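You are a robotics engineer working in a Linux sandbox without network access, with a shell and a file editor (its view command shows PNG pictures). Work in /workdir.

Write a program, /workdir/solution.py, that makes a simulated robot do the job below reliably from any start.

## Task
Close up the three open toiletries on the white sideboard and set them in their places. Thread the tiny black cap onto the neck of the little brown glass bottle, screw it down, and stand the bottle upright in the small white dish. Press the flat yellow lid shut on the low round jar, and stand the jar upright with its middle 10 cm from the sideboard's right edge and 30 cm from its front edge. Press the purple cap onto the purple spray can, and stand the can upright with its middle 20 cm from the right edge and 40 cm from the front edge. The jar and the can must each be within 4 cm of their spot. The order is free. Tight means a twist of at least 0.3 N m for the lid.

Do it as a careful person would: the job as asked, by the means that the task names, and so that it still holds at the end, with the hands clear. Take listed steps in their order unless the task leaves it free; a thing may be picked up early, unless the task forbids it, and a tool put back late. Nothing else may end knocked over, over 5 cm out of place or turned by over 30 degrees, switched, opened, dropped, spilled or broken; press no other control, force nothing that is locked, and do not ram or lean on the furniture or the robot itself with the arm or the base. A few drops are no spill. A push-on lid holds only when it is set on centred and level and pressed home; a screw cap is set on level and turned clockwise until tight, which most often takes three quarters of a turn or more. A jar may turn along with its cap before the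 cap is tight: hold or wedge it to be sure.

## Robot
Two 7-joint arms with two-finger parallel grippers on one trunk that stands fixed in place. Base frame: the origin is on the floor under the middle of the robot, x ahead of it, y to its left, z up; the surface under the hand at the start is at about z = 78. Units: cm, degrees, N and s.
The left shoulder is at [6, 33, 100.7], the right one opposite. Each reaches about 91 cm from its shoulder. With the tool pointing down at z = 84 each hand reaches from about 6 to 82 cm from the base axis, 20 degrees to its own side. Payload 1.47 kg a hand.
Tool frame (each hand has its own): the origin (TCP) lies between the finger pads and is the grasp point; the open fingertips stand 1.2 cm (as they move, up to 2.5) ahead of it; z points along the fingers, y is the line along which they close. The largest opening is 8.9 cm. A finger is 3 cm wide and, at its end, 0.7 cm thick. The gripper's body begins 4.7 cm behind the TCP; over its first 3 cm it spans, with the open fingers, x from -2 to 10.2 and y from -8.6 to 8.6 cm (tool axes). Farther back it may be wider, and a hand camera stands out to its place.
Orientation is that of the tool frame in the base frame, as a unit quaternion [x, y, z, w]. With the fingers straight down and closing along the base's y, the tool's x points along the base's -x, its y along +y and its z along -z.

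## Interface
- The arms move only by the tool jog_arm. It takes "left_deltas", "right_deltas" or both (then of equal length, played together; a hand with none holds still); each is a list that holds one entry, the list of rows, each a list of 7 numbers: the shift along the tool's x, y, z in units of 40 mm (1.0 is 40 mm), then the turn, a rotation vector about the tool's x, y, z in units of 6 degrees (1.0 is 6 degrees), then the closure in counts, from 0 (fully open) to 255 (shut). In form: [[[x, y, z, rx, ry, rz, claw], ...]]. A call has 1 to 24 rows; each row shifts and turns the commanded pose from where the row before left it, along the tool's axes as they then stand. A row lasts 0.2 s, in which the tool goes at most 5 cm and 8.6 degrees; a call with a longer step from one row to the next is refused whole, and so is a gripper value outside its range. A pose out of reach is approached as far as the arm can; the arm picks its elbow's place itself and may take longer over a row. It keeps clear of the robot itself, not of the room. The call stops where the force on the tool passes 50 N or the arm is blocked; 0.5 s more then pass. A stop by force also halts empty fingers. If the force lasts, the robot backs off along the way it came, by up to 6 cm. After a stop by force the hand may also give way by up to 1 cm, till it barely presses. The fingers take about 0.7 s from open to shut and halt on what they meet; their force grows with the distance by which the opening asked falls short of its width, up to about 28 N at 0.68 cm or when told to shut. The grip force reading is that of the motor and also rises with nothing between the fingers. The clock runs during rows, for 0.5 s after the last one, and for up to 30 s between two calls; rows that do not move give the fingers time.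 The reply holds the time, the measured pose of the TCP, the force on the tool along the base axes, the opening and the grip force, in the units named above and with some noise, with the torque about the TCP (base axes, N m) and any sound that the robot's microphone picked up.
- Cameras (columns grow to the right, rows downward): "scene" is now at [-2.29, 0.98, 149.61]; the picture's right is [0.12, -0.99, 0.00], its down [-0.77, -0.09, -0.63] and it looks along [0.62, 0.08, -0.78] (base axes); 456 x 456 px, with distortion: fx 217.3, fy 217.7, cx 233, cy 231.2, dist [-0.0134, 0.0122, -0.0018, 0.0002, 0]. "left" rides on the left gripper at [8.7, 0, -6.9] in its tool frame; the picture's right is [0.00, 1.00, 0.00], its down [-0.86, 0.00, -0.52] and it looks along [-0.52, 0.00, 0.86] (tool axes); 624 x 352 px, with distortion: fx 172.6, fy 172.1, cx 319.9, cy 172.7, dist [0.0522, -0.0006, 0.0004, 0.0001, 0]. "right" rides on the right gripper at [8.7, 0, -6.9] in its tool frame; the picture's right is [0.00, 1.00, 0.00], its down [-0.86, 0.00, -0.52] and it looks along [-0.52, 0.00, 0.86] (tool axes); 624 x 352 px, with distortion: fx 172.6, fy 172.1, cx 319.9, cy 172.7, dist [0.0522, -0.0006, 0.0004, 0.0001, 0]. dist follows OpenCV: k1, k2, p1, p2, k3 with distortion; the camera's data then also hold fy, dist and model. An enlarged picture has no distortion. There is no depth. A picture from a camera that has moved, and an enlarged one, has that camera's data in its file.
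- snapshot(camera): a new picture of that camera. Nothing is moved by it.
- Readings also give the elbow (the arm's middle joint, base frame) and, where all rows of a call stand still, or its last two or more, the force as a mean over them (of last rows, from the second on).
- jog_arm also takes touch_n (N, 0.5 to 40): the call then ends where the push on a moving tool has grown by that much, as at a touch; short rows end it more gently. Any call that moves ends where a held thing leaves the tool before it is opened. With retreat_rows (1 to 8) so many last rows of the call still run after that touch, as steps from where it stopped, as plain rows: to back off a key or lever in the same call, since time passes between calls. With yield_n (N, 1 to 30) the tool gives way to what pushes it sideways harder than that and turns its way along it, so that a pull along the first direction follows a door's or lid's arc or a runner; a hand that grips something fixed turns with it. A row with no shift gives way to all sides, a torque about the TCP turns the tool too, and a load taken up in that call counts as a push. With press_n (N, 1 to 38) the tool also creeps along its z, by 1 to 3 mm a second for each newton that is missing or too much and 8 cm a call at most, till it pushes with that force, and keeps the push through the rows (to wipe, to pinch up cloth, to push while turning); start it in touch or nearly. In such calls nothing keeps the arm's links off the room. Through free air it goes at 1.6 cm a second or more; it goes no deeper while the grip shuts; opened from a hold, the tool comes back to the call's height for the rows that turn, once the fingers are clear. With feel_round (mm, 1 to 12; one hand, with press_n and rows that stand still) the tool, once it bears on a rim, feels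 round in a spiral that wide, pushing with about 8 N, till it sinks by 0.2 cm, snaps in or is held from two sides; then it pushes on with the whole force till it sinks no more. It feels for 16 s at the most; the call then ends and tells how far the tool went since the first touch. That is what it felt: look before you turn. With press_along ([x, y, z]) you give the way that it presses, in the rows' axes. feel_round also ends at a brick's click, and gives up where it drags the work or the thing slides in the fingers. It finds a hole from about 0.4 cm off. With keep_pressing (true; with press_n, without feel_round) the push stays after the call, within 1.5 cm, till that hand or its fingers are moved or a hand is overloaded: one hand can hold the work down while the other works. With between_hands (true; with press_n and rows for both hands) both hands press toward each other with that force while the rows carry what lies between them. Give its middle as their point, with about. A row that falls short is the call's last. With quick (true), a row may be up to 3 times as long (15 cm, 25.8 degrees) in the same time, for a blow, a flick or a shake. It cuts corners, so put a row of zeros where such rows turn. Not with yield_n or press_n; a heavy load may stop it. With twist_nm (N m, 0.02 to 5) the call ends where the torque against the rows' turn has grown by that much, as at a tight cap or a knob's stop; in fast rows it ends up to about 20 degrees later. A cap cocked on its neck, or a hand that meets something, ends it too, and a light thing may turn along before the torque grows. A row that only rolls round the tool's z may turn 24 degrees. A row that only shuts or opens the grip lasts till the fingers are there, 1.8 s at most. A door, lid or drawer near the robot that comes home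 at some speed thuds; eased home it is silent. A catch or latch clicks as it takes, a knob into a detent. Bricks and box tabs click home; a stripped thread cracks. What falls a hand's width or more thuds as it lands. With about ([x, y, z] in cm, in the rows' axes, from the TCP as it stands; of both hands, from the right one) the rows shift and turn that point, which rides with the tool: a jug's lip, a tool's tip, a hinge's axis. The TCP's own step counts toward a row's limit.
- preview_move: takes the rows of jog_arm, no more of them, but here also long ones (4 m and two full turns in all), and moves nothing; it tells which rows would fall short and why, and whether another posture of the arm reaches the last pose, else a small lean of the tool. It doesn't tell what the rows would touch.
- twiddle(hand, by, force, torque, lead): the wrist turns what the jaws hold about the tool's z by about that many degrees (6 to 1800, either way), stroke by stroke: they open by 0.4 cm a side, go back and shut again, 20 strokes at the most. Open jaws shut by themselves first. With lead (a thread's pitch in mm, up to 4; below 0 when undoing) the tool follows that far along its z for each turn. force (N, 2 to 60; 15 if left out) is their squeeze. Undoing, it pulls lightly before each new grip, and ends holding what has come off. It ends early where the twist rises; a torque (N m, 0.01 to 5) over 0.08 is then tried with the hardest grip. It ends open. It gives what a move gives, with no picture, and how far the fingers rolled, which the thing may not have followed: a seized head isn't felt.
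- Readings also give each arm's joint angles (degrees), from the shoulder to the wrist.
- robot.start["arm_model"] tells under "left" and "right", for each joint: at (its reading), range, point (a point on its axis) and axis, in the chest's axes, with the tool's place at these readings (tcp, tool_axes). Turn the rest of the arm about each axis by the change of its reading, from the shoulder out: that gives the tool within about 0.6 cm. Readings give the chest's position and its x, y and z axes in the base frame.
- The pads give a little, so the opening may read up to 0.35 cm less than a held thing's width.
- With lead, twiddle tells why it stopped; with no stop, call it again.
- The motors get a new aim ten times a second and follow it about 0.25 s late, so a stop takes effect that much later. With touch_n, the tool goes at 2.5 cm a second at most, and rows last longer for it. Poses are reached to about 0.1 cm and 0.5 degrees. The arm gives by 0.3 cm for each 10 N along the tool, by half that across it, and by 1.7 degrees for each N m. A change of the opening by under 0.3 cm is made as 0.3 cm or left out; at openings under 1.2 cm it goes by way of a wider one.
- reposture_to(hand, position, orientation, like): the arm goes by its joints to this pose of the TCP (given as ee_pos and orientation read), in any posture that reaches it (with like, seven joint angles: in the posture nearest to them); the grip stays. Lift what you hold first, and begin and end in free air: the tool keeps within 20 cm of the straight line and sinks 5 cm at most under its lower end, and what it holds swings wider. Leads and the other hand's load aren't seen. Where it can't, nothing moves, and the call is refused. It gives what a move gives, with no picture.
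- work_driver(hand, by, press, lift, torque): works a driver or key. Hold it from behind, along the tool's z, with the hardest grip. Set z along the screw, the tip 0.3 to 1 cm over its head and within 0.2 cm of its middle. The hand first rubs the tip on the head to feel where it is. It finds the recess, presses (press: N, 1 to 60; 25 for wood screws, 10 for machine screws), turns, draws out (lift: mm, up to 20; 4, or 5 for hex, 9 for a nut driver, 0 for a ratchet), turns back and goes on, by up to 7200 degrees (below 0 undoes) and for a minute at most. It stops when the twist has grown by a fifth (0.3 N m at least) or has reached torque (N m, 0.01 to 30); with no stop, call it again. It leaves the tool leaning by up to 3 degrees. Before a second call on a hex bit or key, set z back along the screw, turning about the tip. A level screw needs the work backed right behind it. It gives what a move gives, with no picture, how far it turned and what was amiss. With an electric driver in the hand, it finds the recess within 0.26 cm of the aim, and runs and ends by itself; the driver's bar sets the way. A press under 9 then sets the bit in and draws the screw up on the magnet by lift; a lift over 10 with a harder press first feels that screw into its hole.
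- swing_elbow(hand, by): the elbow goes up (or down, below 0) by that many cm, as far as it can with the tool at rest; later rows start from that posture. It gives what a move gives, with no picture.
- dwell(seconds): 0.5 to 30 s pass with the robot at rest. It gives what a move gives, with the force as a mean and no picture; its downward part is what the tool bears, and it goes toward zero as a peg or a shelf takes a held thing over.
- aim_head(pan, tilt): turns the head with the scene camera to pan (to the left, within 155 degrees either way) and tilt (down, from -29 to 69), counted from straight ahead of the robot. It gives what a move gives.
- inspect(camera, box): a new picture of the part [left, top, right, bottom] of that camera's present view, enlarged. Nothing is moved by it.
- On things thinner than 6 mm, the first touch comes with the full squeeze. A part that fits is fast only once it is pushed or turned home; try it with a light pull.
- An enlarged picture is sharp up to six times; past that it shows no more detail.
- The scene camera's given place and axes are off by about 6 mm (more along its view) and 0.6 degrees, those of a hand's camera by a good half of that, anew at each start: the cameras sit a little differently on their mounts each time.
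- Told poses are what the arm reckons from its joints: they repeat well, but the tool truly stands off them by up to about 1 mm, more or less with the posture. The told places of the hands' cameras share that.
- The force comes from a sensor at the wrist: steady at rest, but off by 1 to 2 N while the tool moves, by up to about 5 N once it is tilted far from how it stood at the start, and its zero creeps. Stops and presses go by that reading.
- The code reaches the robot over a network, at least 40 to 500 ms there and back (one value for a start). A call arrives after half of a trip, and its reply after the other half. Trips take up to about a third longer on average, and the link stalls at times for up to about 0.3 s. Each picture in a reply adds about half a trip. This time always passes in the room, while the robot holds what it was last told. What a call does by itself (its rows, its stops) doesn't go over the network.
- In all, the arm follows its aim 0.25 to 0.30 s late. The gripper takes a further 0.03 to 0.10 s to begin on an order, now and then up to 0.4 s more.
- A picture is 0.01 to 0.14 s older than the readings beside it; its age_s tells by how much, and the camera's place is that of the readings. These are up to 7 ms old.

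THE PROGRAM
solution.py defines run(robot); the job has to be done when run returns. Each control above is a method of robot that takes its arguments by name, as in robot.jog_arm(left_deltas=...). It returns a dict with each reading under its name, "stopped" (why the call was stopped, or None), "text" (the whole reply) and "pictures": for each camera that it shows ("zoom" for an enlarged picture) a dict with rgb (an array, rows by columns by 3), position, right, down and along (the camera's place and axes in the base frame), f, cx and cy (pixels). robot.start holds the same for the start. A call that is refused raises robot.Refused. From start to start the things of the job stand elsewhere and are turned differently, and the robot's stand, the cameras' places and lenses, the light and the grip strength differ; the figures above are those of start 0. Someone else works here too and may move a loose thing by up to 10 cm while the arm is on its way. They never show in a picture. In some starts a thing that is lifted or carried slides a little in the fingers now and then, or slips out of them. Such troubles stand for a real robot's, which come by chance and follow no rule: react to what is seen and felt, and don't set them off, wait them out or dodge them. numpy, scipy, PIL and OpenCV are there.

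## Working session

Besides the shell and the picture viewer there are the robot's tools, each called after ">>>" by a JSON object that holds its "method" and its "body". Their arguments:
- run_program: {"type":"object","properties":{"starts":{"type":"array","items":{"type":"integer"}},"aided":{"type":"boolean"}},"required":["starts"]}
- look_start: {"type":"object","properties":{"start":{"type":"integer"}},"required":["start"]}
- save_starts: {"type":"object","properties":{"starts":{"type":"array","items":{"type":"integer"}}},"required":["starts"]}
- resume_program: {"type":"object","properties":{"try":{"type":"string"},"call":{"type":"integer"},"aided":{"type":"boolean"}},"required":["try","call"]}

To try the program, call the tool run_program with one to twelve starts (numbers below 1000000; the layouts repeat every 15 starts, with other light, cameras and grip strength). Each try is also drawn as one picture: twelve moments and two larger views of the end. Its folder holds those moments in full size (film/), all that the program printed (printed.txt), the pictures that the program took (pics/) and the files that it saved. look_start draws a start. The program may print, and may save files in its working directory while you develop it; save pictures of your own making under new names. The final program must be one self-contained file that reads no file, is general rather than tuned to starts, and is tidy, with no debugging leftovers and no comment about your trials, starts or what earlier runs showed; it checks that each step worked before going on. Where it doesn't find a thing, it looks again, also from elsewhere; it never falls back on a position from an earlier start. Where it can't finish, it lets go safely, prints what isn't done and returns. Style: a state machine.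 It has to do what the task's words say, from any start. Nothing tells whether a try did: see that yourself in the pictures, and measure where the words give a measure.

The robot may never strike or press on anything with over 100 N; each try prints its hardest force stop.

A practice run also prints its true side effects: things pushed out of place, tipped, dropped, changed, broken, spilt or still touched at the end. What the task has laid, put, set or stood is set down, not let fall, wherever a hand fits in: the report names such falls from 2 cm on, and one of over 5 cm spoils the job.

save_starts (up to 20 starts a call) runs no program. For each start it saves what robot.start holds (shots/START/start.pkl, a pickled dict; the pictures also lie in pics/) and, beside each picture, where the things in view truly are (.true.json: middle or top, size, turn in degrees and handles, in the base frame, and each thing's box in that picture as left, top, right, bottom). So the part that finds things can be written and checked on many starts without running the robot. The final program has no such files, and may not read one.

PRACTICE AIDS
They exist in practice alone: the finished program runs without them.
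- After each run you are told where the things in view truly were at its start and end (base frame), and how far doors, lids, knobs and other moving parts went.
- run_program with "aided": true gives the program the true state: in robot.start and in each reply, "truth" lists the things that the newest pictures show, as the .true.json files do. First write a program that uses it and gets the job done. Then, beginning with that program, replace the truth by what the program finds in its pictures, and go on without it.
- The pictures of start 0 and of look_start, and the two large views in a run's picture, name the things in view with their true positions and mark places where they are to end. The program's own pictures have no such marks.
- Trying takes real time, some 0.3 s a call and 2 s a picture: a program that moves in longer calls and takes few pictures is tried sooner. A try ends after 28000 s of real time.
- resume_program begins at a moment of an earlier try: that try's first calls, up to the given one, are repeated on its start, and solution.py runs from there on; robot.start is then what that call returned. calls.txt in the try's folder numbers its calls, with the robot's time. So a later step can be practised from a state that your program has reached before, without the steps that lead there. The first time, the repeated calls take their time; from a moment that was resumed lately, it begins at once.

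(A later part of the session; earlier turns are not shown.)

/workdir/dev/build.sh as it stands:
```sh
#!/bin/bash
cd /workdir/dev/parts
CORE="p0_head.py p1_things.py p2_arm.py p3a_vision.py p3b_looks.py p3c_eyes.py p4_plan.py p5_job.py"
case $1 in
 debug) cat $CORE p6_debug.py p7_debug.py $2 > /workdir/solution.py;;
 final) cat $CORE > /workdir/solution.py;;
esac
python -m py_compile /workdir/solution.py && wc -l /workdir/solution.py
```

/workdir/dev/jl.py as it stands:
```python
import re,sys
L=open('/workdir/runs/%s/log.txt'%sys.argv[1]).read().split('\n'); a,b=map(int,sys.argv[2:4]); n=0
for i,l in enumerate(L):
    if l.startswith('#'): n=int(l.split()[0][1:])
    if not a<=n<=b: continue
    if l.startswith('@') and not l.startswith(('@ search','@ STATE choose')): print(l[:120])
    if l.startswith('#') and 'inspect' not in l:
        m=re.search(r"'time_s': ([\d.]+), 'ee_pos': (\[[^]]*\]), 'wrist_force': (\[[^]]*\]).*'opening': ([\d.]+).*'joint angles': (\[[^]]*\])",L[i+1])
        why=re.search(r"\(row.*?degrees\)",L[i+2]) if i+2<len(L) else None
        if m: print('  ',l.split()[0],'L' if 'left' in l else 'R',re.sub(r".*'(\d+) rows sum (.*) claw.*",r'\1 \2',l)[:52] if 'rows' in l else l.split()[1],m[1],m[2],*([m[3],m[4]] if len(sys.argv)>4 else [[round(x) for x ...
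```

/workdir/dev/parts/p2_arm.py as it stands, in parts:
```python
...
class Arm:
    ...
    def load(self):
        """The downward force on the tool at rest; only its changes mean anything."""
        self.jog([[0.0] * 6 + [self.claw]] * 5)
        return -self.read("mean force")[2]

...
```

```bash
cd /workdir; n=$(grep -B3 "^@ watch closed can [1-9]" runs/049_start7/log.txt | grep '^#' | tail -1 | cut -d' ' -f1 | tr -d '#'); python dev/jl.py 049_start7 $((n-8)) $((n+10)) f | cut -c1-160; ls runs/049_start7/*watch_closedcan*; python - <<'EOF'
import glob,pickle
for r in ('049_start7','049_start0','045_start7065'):
  for f in sorted(glob.glob(f'/workdir/runs/{r}/*watch_closedcan*')):
    d=pickle.load(open(f,'rb')); print(r,f[-24:-20],d['truth']['can']['centre'],d['truth']['can'].get('tilt'),d['read']['right_ee_pos'],d['read']['right_opening'],d['read']['right_grip_force'])
EOF
```

```text
   #97 R 1 [-0.18, 0.08, 0.13, 0.0, 0.0, 0.0] 204.7 [68.82, 12.57, 99.89] [1.3, 0.2, -0.2] 7.19  
@ sight right closed can 0.9 fit 0.49 [69.17 12.76]  [-0.17 -0.09]
   #99 R 1 [-0.05, 0.01, -0.04, 0.0, 0.0, 0.0] 205.9 [68.72, 12.49, 99.96] [1.4, 0.2, 0.0] 7.19  
   #100 R 1 [-0.12, 0.06, 0.13, -0.07, 0.01, 0.15] 206.8 [68.72, 12.52, 99.81] [1.1, 0.2, 0.1] 7.19  
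@ STATE rehearse 206.8 ('closed can', 'right', -35.0, [74.6, -14.9, 78.0], 'h 8.82', 'turned 0')
@ STATE take 206.8 ('closed can', 'right', -35.0, [74.6, -14.9, 78.0], 'h 8.82', 'turned 0')
   #102 R 18 [-5.05, 0.0, 7.21, 0.0, 0.0, 0.0] 211.2 [68.77, 12.41, 90.99] [1.4, 0.3, 0.3] 7.19  
   #103 R 1 [0.0, 0.0, 0.0, 0.0, 0.0, 0.0] 213.0 [68.78, 12.4, 91.0] [1.6, 0.1, 0.1] 4.8  
@ STATE carry 213.0 ('closed can', 'right', -35.0, [74.6, -14.9, 78.0], 'h 0.01', 'turned 0')
   #104 R 4 [1.73, 0.0, -2.47, 0.0, 0.0, 0.0] 215.0 [68.79, 12.45, 94.01] [1.4, 0.2, -1.5] 4.73  
@ watch closed can 2.7
@ STATE set_down 215.0 ('closed can', 'right', -35.0, [69.2, 12.7, 78.0], 'h 0.01', 'turned 0')
   #106 R 1 [0.06, 0.03, 0.04, 0.0, 0.0, 0.0] 216.2 [68.79, 12.45, 94.01] [1.5, 0.3, -1.5] 4.73  
   #107 R 10 [-1.32, 0.0, 1.88, 0.0, 0.0, 0.0] 218.0 [68.81, 12.48, 93.37] [1.2, 0.4, 0.3] 4.73  STOP
   #108 R 1 [0.0, 0.0, 0.0, 0.0, 0.0, 0.0] 219.2 [68.81, 12.48, 93.37] [1.3, 0.2, 0.0] 7.24  
   #109 R 3 [5.27, -0.0, -7.46, -0.02, 0.0, -0.02] 220.7 [68.78, 12.5, 102.54] [1.4, 0.5, 0.0] 7.24  
@ sight right closed can 0.9 fit 0.51 [69.17 13.01]  [-0.08 -0.03]
@ STATE survey 220.7 
   #111 R 20 [-42.34, 26.52, -35.96, -14.38, -35.21, 45.27] 225.7 [33.13, -39.07, 110.85] [0.9, 0.2, 0.1] 7.24  
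@ STATE approach 225.7 ('closed can', 'right', -35.0, [74.6, -14.9, 78.0], 'h 19.86', 'turned 0')
   #113 R 1 [0.0, 0.0, 0.0, 0.0, 0.0, 0.0] 227.2 [33.16, -39.04, 110.88] [0.9, 0.3, 0.3] 7.24  
   #114 R 19 [35.03, -39.82, 33.27, 9.95, 34.98, -31.56] 232.5 [68.75, 12.77, 100.01] [1.2, 0.3, 0.0] 7.24  
@ sight right closed can 3.0 fit 0.49 [69.05 12.97]  [-0.06 -0.  ]
runs/049_start7/105_watch_closedcan.pkl
runs/049_start7/124_watch_closedcan.pkl
runs/049_start7/127_watch_closedcan.pkl
049_start7 /105 [69.3, 12.9, 86.4] 1 [68.79, 12.45, 94.01] 4.73 27.7
049_start7 /124 [69.3, 13.0, 88.6] 0 [68.62, 12.77, 93.9] 4.75 27.2
049_start7 /127 [74.8, -15.0, 88.5] 0 [74.28, -14.57, 94.02] 4.75 28.0
049_start0 /179 [46.3, 30.0, 86.7] 0 [46.04, 29.71, 94.19] 4.76 26.5
049_start0 /198 [46.2, 29.9, 88.7] 0 [45.81, 29.51, 94.04] 4.76 28.0
049_start0 /203 [74.5, -9.9, 88.8] 1 [73.99, -9.77, 94.15] 4.76 28.1
045_start7065 /206 [49.7, 29.9, 88.7] 0 [49.4, 29.38, 93.95] 4.76 28.1
045_start7065 /210 [74.5, -9.9, 85.8] 1 [73.96, -10.13, 93.91] 4.71 27.9
```

```bash
cd /workdir/dev; head -12 parts/i5.py; echo ...; for i in 1 2 3 4 6; do echo "== i$i"; cat parts/i$i.py | cut -c1-200; done; ./build.sh debug i5.py
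```

```text
# experiment: topple things on purpose, and let the program put them right
_todo = [("black cap", "lay"), ("black cap", "invert"), ("purple cap", "lay"), ("purple cap", "invert"), ("all", "doubt")]
_seen = set()
_ch = Job.choose
Job.MOST_STEPS = 100
def _ch2(self):
    self.plan()
    if any(a.held for a in self.arms) or self.doubted(): return _ch(self)
    for n in LID_OF:
        if self.things[n].fast and n not in _seen:
            _seen.add(n); _todo.append((n, "doubt"))
            if n != "jar": _todo.append((n, "fell"))
...
== i1
_c3 = Link.call
def _deaf(self, control, **a):
    r = _c3(self, control, **a); self.heard = ""; return r
Link.call = _deaf
_sc = Job.screw_cap
def _sc2(self):
    Job.LEAST_TURN = 400.0 if self.tries["bottle"] < 2 else 150.0
    return _sc(self)
Job.screw_cap = _sc2
== i2
Job.NUDGES = [(0.4, 0.2, 0), (-0.45, 0, 0), (0, 0, 0), (0.2, 0, 0), (-0.2, 0, 0), (0, 0.2, 0)]
== i3
_done = set()
_rng = np.random.default_rng(5)
_ch = Job.choose
def _fake(thing):
    if thing.kind not in _done:
        _done.add(thing.kind)
        a = _rng.uniform(0, 6.28); d = _rng.uniform(2, 9)
        thing.xy = thing.xy + d * np.array([np.cos(a), np.sin(a)]); note('FAKE', thing.kind, round(d, 1))
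def _ch2(self):
    self.plan()
    pending = [c for c in self.planner.containers if not (c.placed or c.lost)]
    step = pending and not any(a.held for a in self.arms) and self.planner.next_step(pending)
    if step:
        if step.thing.kind not in _done: _fake(step.thing)
        elif step.onto: _fake(step.onto)
        elif step.target[2] > TOP: _fake(self.things['dish'])
    return _ch(self)
Job.choose = _ch2
== i4
_done = set()
_sv = Job.survey
def _sv2(self):
    for n in LID_OF:
        if self.things[n].fast and n not in _done:
            _done.add(n); self.things[n].fast = False; self.things[n].closed = False; self.things[n].lost = True
    return _sv(self)
Job.survey = _sv2
== i6
# experiment: each lid is let fall once just over its container; the closed can is then toppled once
_fell = set()
_ld6 = Arm.load
def _ld7(self):
    if self.held and self.held.name in LID_OF.values() and self.held.name not in _fell:
        held = self.held; _fell.add(held.name); note('LETFALL', held.name)
        self.open_to(min(held.shape.width + 1.5, FULL_OPENING)); self.rise(2.0 if held.name != "purple cap" else 1.0); self.set_claw(SHUT); self.held = held; self.check_hold()
    return _ld6(self)
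Arm.load = _ld7
1866 /workdir/solution.py
```

>>> {"method": "run_program", "body": {"starts": [14,3,5], "aided": true}}

```text
start 14: the program ran to its end; ended at 1259 s after 629 calls; force stops 0; side effects: none; picture: runs/050_start14/film.png
truly, at the start (base frame, cm): oil dropper bottle middle [66.9, -5.6, 82.0], turned -27.0 degrees; trinket dish middle [79.0, 21.6, 79.2], turned -59.0 degrees; body butter jar middle [56.9, -12.0, 80.5], turned -13.0 degrees; white sideboard top top [68.0, 45.0, 78.0], turned -90.0 degrees; hair spray can middle [66.8, 11.0, 85.7], turned -148.0 degrees; lid middle [46.0, 20.0, 80.1], turned -90.0 degrees; lid middle [47.0, 5.0, 78.9], turned -90.0 degrees; lid middle [46.0, -10.0, 78.5], turned -90.0 degrees
truly, at the end (base frame, cm): oil dropper bottle middle [79.0, 21.7, 82.8], turned 104.0 degrees; trinket dish middle [79.0, 21.6, 79.2], turned -59.0 degrees; body butter jar middle [64.5, -20.0, 80.5], turned 7.0 degrees; white sideboard top top [68.0, 45.0, 78.0], turned -90.0 degrees; hair spray can middle [74.4, -9.9, 85.7], turned -169.0 degrees; tail comb middle [39.5, -57.0, 75.9], turned -82.0 degrees
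truly, parts that move: sideboard right door turns from 0 (shut) to 88 (open) degrees: 0 at the start, 0 to 0 on the way, 0 at the end; sideboard top drawer slides from 0 (shut) to 400 (open) mm: 0 at the start, 0 to 0 on the way, 0 at the end; sideboard middle drawer slides from 0 (shut) to 400 (open) mm: 0 at the start, 0 to 0 on the way, 0 at the end
The black cap has toppled.
The black cap has toppled.
The purple cap is set down to be taken anew: it slid in the fingers.
The black cap has toppled.
The black cap has toppled.
SET_DOWN: the bottle is not where it was expected
The bottle has toppled.
All three are closed and stand in their places.

start 3: the program ran to its end; ended at 1657 s after 807 calls; force stops 0; side effects: essential oil tipped; picture: runs/050_start3/film.png
truly, at the start (base frame, cm): oil dropper bottle middle [61.0, 6.1, 82.0], turned -155.0 degrees; trinket dish middle [77.3, -4.3, 79.2], turned 4.0 degrees; body butter jar middle [62.5, -17.6, 80.5], turned -180.0 degrees; white sideboard top top [73.0, 40.0, 78.0], turned -90.0 degrees; hair spray can middle [52.3, 24.2, 85.7], turned 50.0 degrees; lid middle [51.0, 15.0, 80.1], turned -90.0 degrees; lid middle [51.0, -15.0, 78.5], turned -90.0 degrees; lid middle [52.0, 0.0, 78.9], turned -90.0 degrees
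truly, at the end (base frame, cm): oil dropper bottle middle [56.4, 7.4, 79.6], turned -111.0 degrees; trinket dish middle [77.3, -4.3, 79.2], turned 4.0 degrees; body butter jar middle [69.7, -25.0, 80.5], turned 173.0 degrees; white sideboard top top [73.0, 40.0, 78.0], turned -90.0 degrees; hair spray can middle [79.6, -14.9, 85.7], turned 110.0 degrees
truly, parts that move: sideboard right door turns from 0 (shut) to 88 (open) degrees: 0 at the start, 0 to 0 on the way, 0 at the end; sideboard top drawer slides from 0 (shut) to 400 (open) mm: 0 at the start, 0 to 0 on the way, 0 at the end; sideboard middle drawer slides from 0 (shut) to 400 (open) mm: 0 at the start, 0 to 0 on the way, 0 at the end
led.
The black cap has toppled.
SET_DOWN: the bottle is not where it was expected
The bottle has toppled.
SURVEY: Can't pickle <class '<run_path>.Arm'>: import of module '<run_path>' failed
SURVEY: Can't pickle <class '<run_path>.Arm'>: import of module '<run_path>' failed
SURVEY: Can't pickle <class '<run_path>.Arm'>: import of module '<run_path>' failed
SURVEY: Can't pickle <class '<run_path>.Arm'>: import of module '<run_path>' failed
SURVEY: Can't pickle <class '<run_path>.Arm'>: import of module '<run_path>' failed
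SURVEY: Can't pickle <class '<run_path>.Arm'>: import of module '<run_path>' failed
SURVEY: Can't pickle <class '<run_path>.Arm'>: import of module '<run_path>' failed
SURVEY: Can't pickle <class '<run_path>.Arm'>: import of module '<run_path>' failed
SURVEY: Can't pickle <class '<run_path>.Arm'>: import of module '<run_path>' failed
SURVEY: Can't pickle <class '<run_path>.Arm'>: import of module '<run_path>' failed
SURVEY: Can't pickle <class '<run_path>.Arm'>: import of module '<run_path>' failed
SURVEY: Can't pickle <class '<run_path>.Arm'>: import of module '<run_path>' failed
SURVEY: Can't pickle <class '<run_path>.Arm'>: import of module '<run_path>' failed
SURVEY: Can't pickle <class '<run_path>.Arm'>: import of module '<run_path>' failed
SURVEY: Can't pickle <class '<run_path>.Arm'>: import of module '<run_path>' failed
SURVEY: Can't pickle <class '<run_path>.Arm'>: import of module '<run_path>' failed
SURVEY: Can't pickle <class '<run_path>.Arm'>: import of module '<run_path>' failed
SURVEY: Can't pickle <class '<run_path>.Arm'>: import of module '<run_path>' failed
SURVEY: Can't pickle <class '<run_path>.Arm'>: import of module '<run_path>' failed
SURVEY: Can't pickle <class '<run_path>.Arm'>: import of module '<run_path>' failed
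SURVEY: Can't pickle <class '<run_path>.Arm'>: import of module '<run_path>' failed
SURVEY: Can't pickle <class '<run_path>.Arm'>: import of module '<run_path>' failed
SURVEY: Can't pickle <class '<run_path>.Arm'>: import of module '<run_path>' failed
SURVEY: Can't pickle <class '<run_path>.Arm'>: import of module '<run_path>' failed
SURVEY: Can't pickle <class '<run_path>.Arm'>: import of module '<run_path>' failed
SURVEY: Can't pickle <class '<run_path>.Arm'>: import of module '<run_path>' failed
SURVEY: Can't pickle <class '<run_path>.Arm'>: import of module '<run_path>' failed
SURVEY: Can't pickle <class '<run_path>.Arm'>: import of module '<run_path>' failed
Not done: the bottle is not in its place.

start 5: the program ran to its end; ended at 1733 s after 822 calls; force stops 0; side effects: none; picture: runs/050_start5/film.png
truly, at the start (base frame, cm): oil dropper bottle middle [59.6, 20.3, 82.0], turned 152.0 degrees; trinket dish middle [73.0, 17.8, 79.2], turned 7.0 degrees; body butter jar middle [47.2, -12.9, 80.5], turned -19.0 degrees; white sideboard top top [58.0, 45.0, 78.0], turned -90.0 degrees; hair spray can middle [43.9, 10.1, 85.7], turned 106.0 degrees; lid middle [36.0, -10.0, 78.5], turned -90.0 degrees; lid middle [36.0, 20.0, 80.1], turned -90.0 degrees; lid middle [37.0, 5.0, 78.9], turned -90.0 degrees
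truly, at the end (base frame, cm): oil dropper bottle middle [73.1, 17.8, 82.8], turned -27.0 degrees; trinket dish middle [73.0, 17.8, 79.2], turned 7.0 degrees; body butter jar middle [54.8, -19.7, 80.5], turned -29.0 degrees; white sideboard top top [58.0, 45.0, 78.0], turned -90.0 degrees; hair spray can middle [64.6, -9.6, 85.7], turned -37.0 degrees; lid middle [54.8, -19.7, 82.8], turned -112.0 degrees; tail comb middle [29.5, -57.0, 75.9], turned -82.0 degrees
truly, parts that move: sideboard right door turns from 0 (shut) to 88 (open) degrees: 0 at the start, 0 to 0 on the way, 0 at the end; sideboard top drawer slides from 0 (shut) to 400 (open) mm: 0 at the start, 0 to 0 on the way, 0 at the end; sideboard middle drawer slides from 0 (shut) to 400 (open) mm: 0 at the start, 0 to 0 on the way, 0 at the end
The black cap has toppled.
The black cap has toppled.
The purple cap has toppled.
The purple cap has toppled.
The purple cap has toppled.
The black cap has toppled.
The purple cap has toppled.
SET_DOWN: the can is not where it was expected
The can has toppled.
The black cap has toppled.
SET_DOWN: the bottle is not where it was expected
The bottle has toppled.
All three are closed and stand in their places.
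```

```bash
cd /workdir; grep -n "barred" dev/parts/*.py; grep -n "would fall short" runs/050_start3/log.txt | head; cat dev/build.sh; cat dev/ed.py
```

```text
dev/parts/p1_things.py:55:    barred: tuple = ()          # (arm, tilt) with which it cannot be carried from where it stands
dev/parts/p3c_eyes.py:108:            thing.xy, thing.axis, thing.barred = found.xy, found.axis, ()
dev/parts/p4_plan.py:111:            if arm.reaches(pose) and arm.reaches(over) and (arm, pose.tilt) not in thing.barred:
dev/parts/p4_plan.py:171:                with supposing(thing, xy=step.target[:2], axis=axis, barred=()):
dev/parts/p4_plan.py:275:            with supposing(thing, xy=xy, barred=()):
dev/parts/p5_job.py:191:        thing.barred += ((arm, step.take.tilt),)
dev/parts/p5_job.py:273:        thing.xy, thing.foot, thing.axis, thing.barred = step.target[:2], step.target[2], arm.held_axis(), ()
2309:    right hand would fall short: row 16, 17, 18 (row 16: joint 6 at its end (1 is at the shoulder); short by 0.7 cm and 19.0 degrees; another posture of the arm reaches the last pose)
#!/bin/bash
cd /workdir/dev/parts
CORE="p0_head.py p1_things.py p2_arm.py p3a_vision.py p3b_looks.py p3c_eyes.py p4_plan.py p5_job.py"
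case $1 in
 debug) cat $CORE p6_debug.py p7_debug.py $2 > /workdir/solution.py;;
 final) cat $CORE > /workdir/solution.py;;
esac
python -m py_compile /workdir/solution.py && wc -l /workdir/solution.py
P='/workdir/dev/parts/'
import glob
def path(p): return glob.glob(P+p+'*')[0]
def sub(p, a, b, new):
    p=path(p); s=open(p).read(); assert s.count(a)==1,(a,s.count(a)); i=s.index(a); j=s.index(b,i) if b else len(s); open(p,'w').write(s[:i]+new+s[j:])
def rep(p, a, new, n=1):
    p=path(p); s=open(p).read(); assert s.count(a)==n,(a,s.count(a)); open(p,'w').write(s.replace(a,new))
def where(text):
    return [p.split('/')[-1] for p in sorted(glob.glob(P+'p[0-5]*')) if text in open(p).read()][0]
def r(a,b,n=1): rep(where(a),a,b,n)
```

```bash
cd /workdir; cat dev/parts/p5_job.py
```

```text
# ------------------------------------------------------------------------------------------------- job

class State(enum.Enum):
    SURVEY = enum.auto()
    LOOK_AROUND = enum.auto()
    CALIBRATE = enum.auto()
    CHOOSE = enum.auto()
    EXAMINE = enum.auto()
    APPROACH = enum.auto()
    REHEARSE = enum.auto()
    TAKE = enum.auto()
    CARRY = enum.auto()
    TURN_OVER = enum.auto()
    SET_DOWN = enum.auto()
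    SET_LID_ON = enum.auto()
    PRESS_LID = enum.auto()
    PULL_LID = enum.auto()
    LEAVE_LID = enum.auto()
    STEADY_BOTTLE = enum.auto()
    SCREW_CAP = enum.auto()
    UNSCREW_CAP = enum.auto()
    LEAVE_BOTTLE = enum.auto()
    RECOVER = enum.auto()
    FINISH = enum.auto()


class Job:
    """The state machine.  Each state is the method of its name and returns the next state."""

    MOST_TROUBLES, MOST_STEPS, MOST_SETBACKS = 30, 60, 8
    NUDGES = [(0, 0, 0), (0, 0, 0), (0.2, 0, 0), (-0.2, 0, 0), (0, 0.2, 0), (0, -0.2, 0)]    # of a lid, try by try
    TIGHT = 0.42                # N m
    LEAST_TURN = 150.0          # a cap that is stiff sooner sits cocked on its neck

    def __init__(self, robot):
        self.link = Link(robot)
        self.left, self.right = self.arms = [Arm(self.link, "left"), Arm(self.link, "right")]
        self.things = {name: Thing(name) for name in SEARCH_ORDER}
        self.eyes = Eyes(self.link, self.arms, self.things)
        self.planner = self.step = None
        self.calibrated = self.stuck = False
        self.troubles = self.steps = 0
        self.tries = dict.fromkeys(LID_OF, 0)       # at closing each container
        self.not_found = set()
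        self.bare_load = 0.0                        # what the working hand read before it met the container
        self.turned = 0.0                           # how far the black cap is down its thread

    def run(self):
        state = State.SURVEY
        while state is not State.FINISH:
            try:
                state = getattr(self, state.name.lower())()
            except Exception as trouble:        # whatever went wrong, the hands must come clear safely
                print(f"{state.name}: {trouble}")
                self.troubles += 1
                step, self.step = self.step, None
                if step:
                    step.thing.setbacks += 1
                    step.thing.doubtful = (step.onto or step.thing).doubtful = True
                state = State.RECOVER if self.troubles < self.MOST_TROUBLES else State.FINISH
        self.finish()

    def missing(self):
        return [thing for thing in self.eyes.standing() if thing.lost and thing not in self.not_found]

    def doubted(self):
        """The things that need a close look, containers first."""
        return [thing for thing in sorted(self.eyes.standing(), key=lambda thing: thing.name not in LID_OF)
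                if thing.doubtful and not thing.lost and thing.setbacks < self.MOST_SETBACKS]

    def given_up(self, container):
        lid = self.things[LID_OF[container.name]]
        return container.setbacks >= self.MOST_SETBACKS or not container.fast and (
            lid.setbacks >= self.MOST_SETBACKS or self.tries[container.name] >= len(self.NUDGES))

    def clear_for(self, arm):
        (self.left if arm is self.right else self.right).park()

    def plan(self):
        self.planner = Planner(self.arms, self.things, self.eyes.board, self.eyes.clutter())

    def survey(self):
        for arm in (self.right, self.left):
            arm.park()
        self.eyes.survey()
        self.not_found = {thing for thing in self.not_found if thing.lost}
        if self.missing() and not any(arm.held for arm in self.arms):
            return State.LOOK_AROUND
        return State.CHOOSE if self.calibrated else State.CALIBRATE

    def look_around(self):
        """Looks from above for what the head's camera does not find."""
        lookouts = [thing.xy for thing in self.missing() if thing.xy is not None]
        lookouts += [self.eyes.board.spot(a, b) for b in (14, 36, 58) for a in (14, 34, 52)]
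        for xy in lookouts:
            if self.missing():
                arm = self.left if xy[1] > 0 else self.right
                self.clear_for(arm)
                arm.open_to(FULL_OPENING)
                arm.travel(arm.within_reach(arm.pose_at([*xy, TRAVEL_Z + 4.0], 180.0)))
                self.eyes.look_out(arm, xy, self.missing())
        self.not_found.update(thing for thing in self.missing() if thing.doubtful)
        for thing in self.missing():
            thing.doubtful = True
        return State.SURVEY if self.missing() else State.CHOOSE if self.calibrated else State.CALIBRATE

    def calibrate(self):
        """Each hand looks at the yellow lid from nine places, which shows how the cameras sit on their mounts."""
        lid = self.things["yellow lid"]
        if lid.lost:
            return State.FINISH
        self.plan()
        for arm in self.arms:
            self.clear_for(arm)
            arm.open_to(FULL_OPENING)
            bearings = []
            for spin, view in itertools.product((60.0, 180.0, 300.0), range(3)):
                pose = self.planner.views(arm, lid, spin)[view]
                if bearings or pose.pos[2] >= TRAVEL_Z:
                    arm.travel(pose)
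                    bearing = self.eyes.bearing_of_lid(arm, 2.0 if bearings else 4.0)
                    bearings += [bearing] if bearing else []
            self.eyes.calibrate_hand(arm, bearings)
        self.right.park()
        self.eyes.calibrate_head()
        for thing in self.things.values():
            thing.lost = True
        self.calibrated = True
        return State.SURVEY

    def choose(self):
        self.plan()
        for arm in self.arms:
            if arm.held:
                self.step = self.planner.put_down(arm)
                return State.CARRY
        if self.doubted():
            return State.EXAMINE
        pending = [c for c in self.planner.containers if not (c.placed or c.lost or self.given_up(c))]
        self.steps += 1
        if not pending or self.steps > self.MOST_STEPS:
            return State.FINISH
        self.step = step = self.planner.next_step(pending)
        was_stuck, self.stuck = self.stuck, step is None
        if self.stuck:
            return State.FINISH if was_stuck else State.SURVEY
        self.clear_for(step.arm)
        return State.STEADY_BOTTLE if step.onto is step.thing and step.thing.name == "bottle" else State.APPROACH

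    def examine(self):
        """Looks from four sides at a thing that may have toppled."""
        thing, self.step = self.doubted()[0], None
        arm = self.left if thing.xy[1] > 0 else self.right
        self.clear_for(arm)
        arm.open_to(FULL_OPENING)
        pictures = []
        for spin in (45.0, 135.0, 225.0, 315.0):
            over = arm.pose_at([*thing.xy, TRAVEL_Z], spin)
            arm.travel(arm.within_reach(over.moved(12.0 * over.axes[:, 0])))
            pictures.append(self.eyes.close_up(arm, thing, 1.5 + SHAPES[thing.kind].height / 5))
        self.eyes.find_pose(thing, pictures)
        if thing.lost:
            thing.setbacks += 1
            return State.LOOK_AROUND
        if not thing.upright:
            print(f"The {thing.name} has toppled.")
        return State.SURVEY if self.missing() else State.CHOOSE

    def approach(self):
        """Goes over the thing, and looks at it from high up and from close by."""
        step, arm, thing = self.step, self.step.arm, self.step.thing
        planned = thing.xy
        arm.open_to(opening_for(thing))
        arm.travel(arm.high_over(step.take))
        self.eyes.sight(arm, thing, 3.0)
        if np.linalg.norm(thing.xy - planned) > 1.5:
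            return State.SURVEY
        arm.move(step.take.moved(thing.shape.clear_of + [*(thing.xy - planned), 0.0]))
        self.eyes.sight(arm, thing, 0.9)
        step.take = step.take.moved([*(thing.xy - planned), 0.0])
        arm.settle(step.take.at_height(arm.pose.pos[2]))
        return State.REHEARSE

    def rehearse(self):
        """Asks the robot whether the arm, in the posture that it has taken, would get the thing all the way."""
        step, arm, thing = self.step, self.step.arm, self.step.thing
        way = self.planner.whole_way(step)
        if way and arm.could_follow(*way):
            return State.TAKE
        thing.barred += ((arm, step.take.tilt),)
        return State.SURVEY

    def take(self):
        step, arm, thing = self.step, self.step.arm, self.step.thing
        if step.onto is thing:
            self.bare_load = arm.load()
        if arm.move(step.take, step=0.5, touch_n=5):
            raise Trouble(f"the hand met something on its way down to the {thing.name}")
        arm.grip(thing)
        if step.onto is not thing:
            return State.CARRY
        step.put = step.take
        self.tries[thing.name] += 1
        self.link.heard = ""
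        return State.PRESS_LID

    def carry(self):
        """Carries the thing low and slowly, so that it would neither fall nor roll far, and keeps an eye on it."""
        step, arm, thing = self.step, self.step.arm, self.step.thing
        legs = self.planner.route(step, arm.pose, arm.held_at)
        if not legs:
            raise Trouble(f"there is no clear way for the {thing.name}")
        way_back = []
        for leg in legs:
            if all(arm.pose.rows_to(pose, 0.1, 1.0) < 1 for pose in leg):
                continue
            try:
                for pose in leg:
                    arm.move(pose, step=0.8, turn=6.0)
                    way_back.insert(0, pose)
            except Trouble as trouble:
                if not arm.held:
                    raise
                arm.move(*way_back, step=0.8, turn=6.0)
                if self.put_down_here(trouble):
                    return State.SET_DOWN
                raise
            slide = thing.upright and self.eyes.watch_held(arm)
            if slide > 1.2 and self.put_down_here("it slid in the fingers"):
                return State.SET_DOWN
            if slide:
                return State.CARRY
            below = arm.held_foot()[:2]
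            if not step.onto and step.target[2] > TOP and np.linalg.norm(below - step.target[:2]) < 14.0:
                self.eyes.glance(arm, self.things["dish"])
                planned, step.target = step.target, self.planner.place_of(thing)
                if np.linalg.norm(step.target - planned) > 2.0:
                    raise Trouble("the dish has been moved")
        if not step.onto:
            return State.SET_DOWN if step.turn_to is None else State.TURN_OVER
        return State.STEADY_BOTTLE if step.onto.name == "bottle" else State.SET_LID_ON

    def put_down_here(self, reason):
        """Makes it the step to set the carried thing down, if there is room right below it."""
        arm, thing = self.step.arm, self.step.thing
        below = arm.held_foot()[:2]
        if self.planner.room_at(below, thing) < 0.5:
            return False
        print(f"The {thing.name} is set down to be taken anew: {reason}.")
        thing.setbacks += 1
        self.step = Step(thing, arm, arm.pose, replace(arm.pose, tilt=arm.held_tilt), np.array([*below, TOP]))
        return True

    def turn_over(self):
        """Gives the thing a quarter turn about its middle, just clear of the sideboard."""
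        step, arm, thing = self.step, self.step.arm, self.step.thing
        middle = arm.held_at + thing.shape.height / 2 * UP @ step.put.axes
        pivot = step.target + (SHAPES[thing.kind].on_its_side().radius + 1.0) * UP
        swing = [replace(step.put, tilt=tilt) for tilt in np.linspace(step.put.tilt, step.turn_to, 7)]
        arm.move(*(pose.bringing(middle, pivot) for pose in swing), step=2.0)
        step.put, arm.held_tilt = swing[-1], step.turn_to
        thing.axis, thing.doubtful = arm.held_axis(), True
        arm.held_at = middle - thing.shape.height / 2 * UP @ step.put.axes
        return State.SET_DOWN

    def set_down(self):
        step, arm, thing = self.step, self.step.arm, self.step.thing
        put = step.put.bringing(arm.held_at, step.target)
        arm.move(put.at_height(arm.pose.pos[2]), step=1.0)
        if not arm.move(put.moved(-2.0 * UP), step=0.25, touch_n=3):
            raise Trouble(f"the {thing.name} met nothing to stand on")
        thing.xy, thing.foot, thing.axis, thing.barred = step.target[:2], step.target[2], arm.held_axis(), ()
        thing.doubtful |= not thing.upright
        arm.open_to(opening_for(thing))
        arm.move(arm.pose.at_height(max(arm.pose.pos[2], put.moved(thing.shape.clear_of).pos[2])))
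        self.eyes.sight(arm, thing, 0.9)
        return State.SURVEY

    def set_lid_on(self):
        """Looks where the container's mouth is, and lowers the lid onto it till it touches."""
        step, arm, container = self.step, self.step.arm, self.step.onto
        if container.name == "bottle":
            view = step.put.bringing(arm.held_at, container.base + (container.shape.height + 3.5) * UP)
            arm.move(arm.pose.at_height(view.pos[2]), view, step=2.0)
            self.eyes.sight(arm, container, 0.9, "neck")
        else:
            self.eyes.sight(arm, container, 2.0)
            self.eyes.sight(arm, container, 0.6)
        nudge = step.put.axes @ self.NUDGES[self.tries[container.name]]
        self.tries[container.name] += 1
        self.link.heard = ""
        planned = step.put
        step.put = home = step.put.bringing(arm.held_at, container.base + SEAT[container.name] * UP + nudge)
        arm.move(home.at_height(arm.pose.pos[2]), step=2.0)
        arm.settle(home.moved((container.shape.height - SEAT[container.name] + 0.8) * UP))
        self.bare_load = arm.load()
        if not arm.move(home.moved(-0.8 * UP), step=0.15, touch_n=3):
            raise Trouble(f"the {step.thing.name} did not meet the {container.name}")
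        if container.name != "bottle":
            return State.PRESS_LID
        if self.lid_height() > 0.8:
            arm.feel_round(8)
        if self.lid_height() > 0.8:
            raise Trouble("the black cap does not go over the neck")
        arm.move(home.at_height(arm.pose.pos[2]))
        arm.held, container.closed, self.turned = None, True, 0.0
        step.put = home.at_height(planned.pos[2])       # new grips are deep even if the cap has slid
        return State.SCREW_CAP

    def lid_height(self):
        """How far the hand is above where it would be with the lid home."""
        return self.step.arm.measured()[0][2] - self.step.put.pos[2]

    def take_off(self, container):
        """Notes that the container is open again, with its lid in the working hand."""
        arm, lid = self.step.arm, self.things[LID_OF[container.name]]
        arm.note_held(lid, arm.pose.pos - (tip_reach(lid.shape.width) + lid.shape.grip) * UP)
        container.closed = lid.lost = False
        container.ajar = self.turned = 0.0

    def press_lid(self):
        arm = self.step.arm
        for force in (15, 19):
            if "snap" not in self.link.heard:
                arm.move(arm.pose.moved(-1.4 * UP), step=0.06, touch_n=force)
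        return State.LEAVE_LID if "snap" in self.link.heard else State.PULL_LID

    def pull_lid(self):
        """No snap was heard.  A lid that is home all the same takes the container's weight when it is lifted."""
        step, arm = self.step, self.step.arm
        arm.move(step.put.moved(1.6 * UP), step=0.25)
        if arm.load() - self.bare_load < 0.8:
            self.take_off(step.onto)
            raise Trouble(f"the {arm.held.name} did not go home")
        arm.move(step.put.moved(-1.5 * UP), step=0.2, touch_n=3)
        return State.LEAVE_LID

    def leave_lid(self):
        step, arm, container = self.step, self.step.arm, self.step.onto
        lid = self.things[LID_OF[container.name]]
        container.closed, container.fast, container.ajar = True, True, 0.0
        arm.open_to(opening_for(lid))
        arm.move(step.put.moved((lid.shape.height + 3.0) * UP), step=2.0)
        self.eyes.sight(arm, container, 0.9)
        return State.SURVEY

    def steady_bottle(self):
        """The left hand takes the bottle from the side, so that it cannot turn along with its cap."""
        bottle, left = self.step.onto, self.left
        planned = bottle.xy
        left.open_to(opening_for(bottle))
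        left.reposture(holding_pose(planned + [0.0, 10.0]).at_height(TRAVEL_Z + 10.0), HOLD_POSTURE)
        left.move(holding_pose(planned + [0.0, 6.0]).at_height(TRAVEL_Z))
        left.raise_elbow()
        self.eyes.sight(left, bottle, 3.0)
        if np.linalg.norm(bottle.xy - planned) > 1.5:
            raise Trouble("the bottle has been moved")
        left.move(holding_pose(bottle.xy).at_height(TRAVEL_Z), holding_pose(bottle.xy).moved(8.0 * UP))
        self.eyes.sight(left, bottle, 0.9)
        left.settle(holding_pose(bottle.xy).moved(8.0 * UP))
        if left.move(holding_pose(bottle.xy), step=0.5, touch_n=6):
            raise Trouble("the left hand met something on its way down to the bottle")
        left.grip(bottle)
        if not bottle.closed:
            return State.SET_LID_ON
        self.tries["bottle"] += 1
        self.step.put = home = replace(self.step.put, pos=np.array([*bottle.xy, self.step.put.pos[2]]))
        self.right.open_to(SHAPES["black cap"].width + 1.5)
        self.right.travel(home.moved(6.0 * UP + 10.0 * home.axes[:, 0]))
        self.right.settle(home.moved(6.0 * UP))
        if self.right.move(home.moved(0.2 * UP), step=0.5, touch_n=5):
            raise Trouble("the right hand met something on its way down to the black cap")
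        return State.SCREW_CAP

    def stroke(self, way):
        """Turns the cap as far as there is room, down its thread (way 1) or up (-1).  True if it got stiff."""
        arm, home = self.right, self.step.put
        if arm.claw != SHUT:
            arm.move(replace(home, yaw=SCREW_YAW + way * SCREW_STROKE / 2).moved(0.2 * UP))
            arm.set_claw(SHUT)
            if abs(arm.read("opening") - SHAPES["black cap"].width) > 0.35:
                raise Trouble("the black cap is not between the fingers")
        before = arm.pose
        end = replace(home, yaw=SCREW_YAW - way * SCREW_STROKE / 2).at_height(before.pos[2] - 0.16 * way)
        arm.move(before.moved(-0.1 * way * UP))
        stiff = arm.move(end, turn=4.0, twist_nm=self.TIGHT if way > 0 else 2 * self.TIGHT)
        self.turned += before.yaw - arm.pose.yaw
        return stiff or abs(arm.read("ft_torque")[2]) > 0.8 * self.TIGHT

    def screw_cap(self):
        for _ in range(12):
            if self.stroke(1):
                if self.turned < self.LEAST_TURN and self.tries["bottle"] < 3:
                    return State.UNSCREW_CAP
                self.step.onto.fast, self.step.onto.ajar = True, 0.0
                return State.LEAVE_BOTTLE
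            self.right.open_to(SHAPES["black cap"].width + 1.0)
        return State.UNSCREW_CAP

    def unscrew_cap(self):
        """Takes off a cap that is cocked or does not bite, so that it can be set on anew."""
        arm = self.right
        for _ in range(math.ceil(min(self.turned, 360.0) / SCREW_STROKE) + 2):
            arm.open_to(SHAPES["black cap"].width + 1.0)
            self.stroke(-1)
        if arm.move(replace(arm.pose, yaw=SCREW_YAW).moved(3.0 * UP), step=0.25, touch_n=4):
            raise Trouble("the black cap neither gets tight nor comes off")
        self.take_off(self.step.onto)
        raise Trouble("the black cap did not run down its thread and was taken off again")

    def leave_bottle(self):
        """The right hand draws away first, then the left one lets go."""
        left, right = self.arms
        if right.pose.pos[1] > -25.0:
            if not right.held:
                right.open_to(SHAPES["black cap"].width + 1.5)
            right.move(replace(right.pose, yaw=SCREW_YAW).moved(6.0 * UP), step=2.0)
            right.move(right.pose.moved(12.0 * right.pose.axes[:, 0]))
            right.park()
        left.open_to(opening_for(self.things["bottle"]))
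        left.rise(8.0)
        return State.SURVEY

    def recover(self):
        """Lets go of all but what hangs in the air; that is put down after the next survey."""
        at_bottle = self.left.pose.tilt < HOLD_TILT + 10.0
        for arm in (self.right,) if at_bottle else self.arms:
            if arm.held:
                arm.set_claw(SHUT)
                arm.check_hold()
            in_air = arm.held and arm.held_foot()[2] > arm.held.foot + 0.4
            if not in_air and arm.claw == SHUT:
                if arm.held:
                    arm.held.xy = arm.held_foot()[:2]
                arm.open_to(min(arm.read("opening") + 2.0, FULL_OPENING))
        return State.LEAVE_BOTTLE if at_bottle and self.left.pose.pos[2] < TRAVEL_Z - 5.0 else State.SURVEY

    def finish(self):
        """Puts back what a hand still holds, draws the hands away and tells how far the job got."""
        for arm in (self.right, self.left):
            try:
                if arm.held and arm.held_foot()[2] > arm.held.foot + 0.4:
                    back = arm.pose.bringing(arm.held_at, arm.held.base)
                    arm.travel(back.moved(6.0 * UP))
                    arm.move(back.moved(-2.0 * UP), step=0.25, touch_n=3)
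                if arm.claw == SHUT:
                    arm.open_to(min(arm.read("opening") + 2.0, FULL_OPENING))
                arm.park()
            except Trouble as trouble:
                print(f"FINISH: {trouble}")
        for name, lid in LID_OF.items():
            container = self.things[name]
            if not container.fast:
                print(f"Not done: the {lid} is not fast on the {name}.")
            if not container.placed:
                print(f"Not done: the {name} is not in its place.")
        if all(self.things[name].placed for name in LID_OF):
            print("All three are closed and stand in their places.")


def run(robot):
    Job(robot).run()
```

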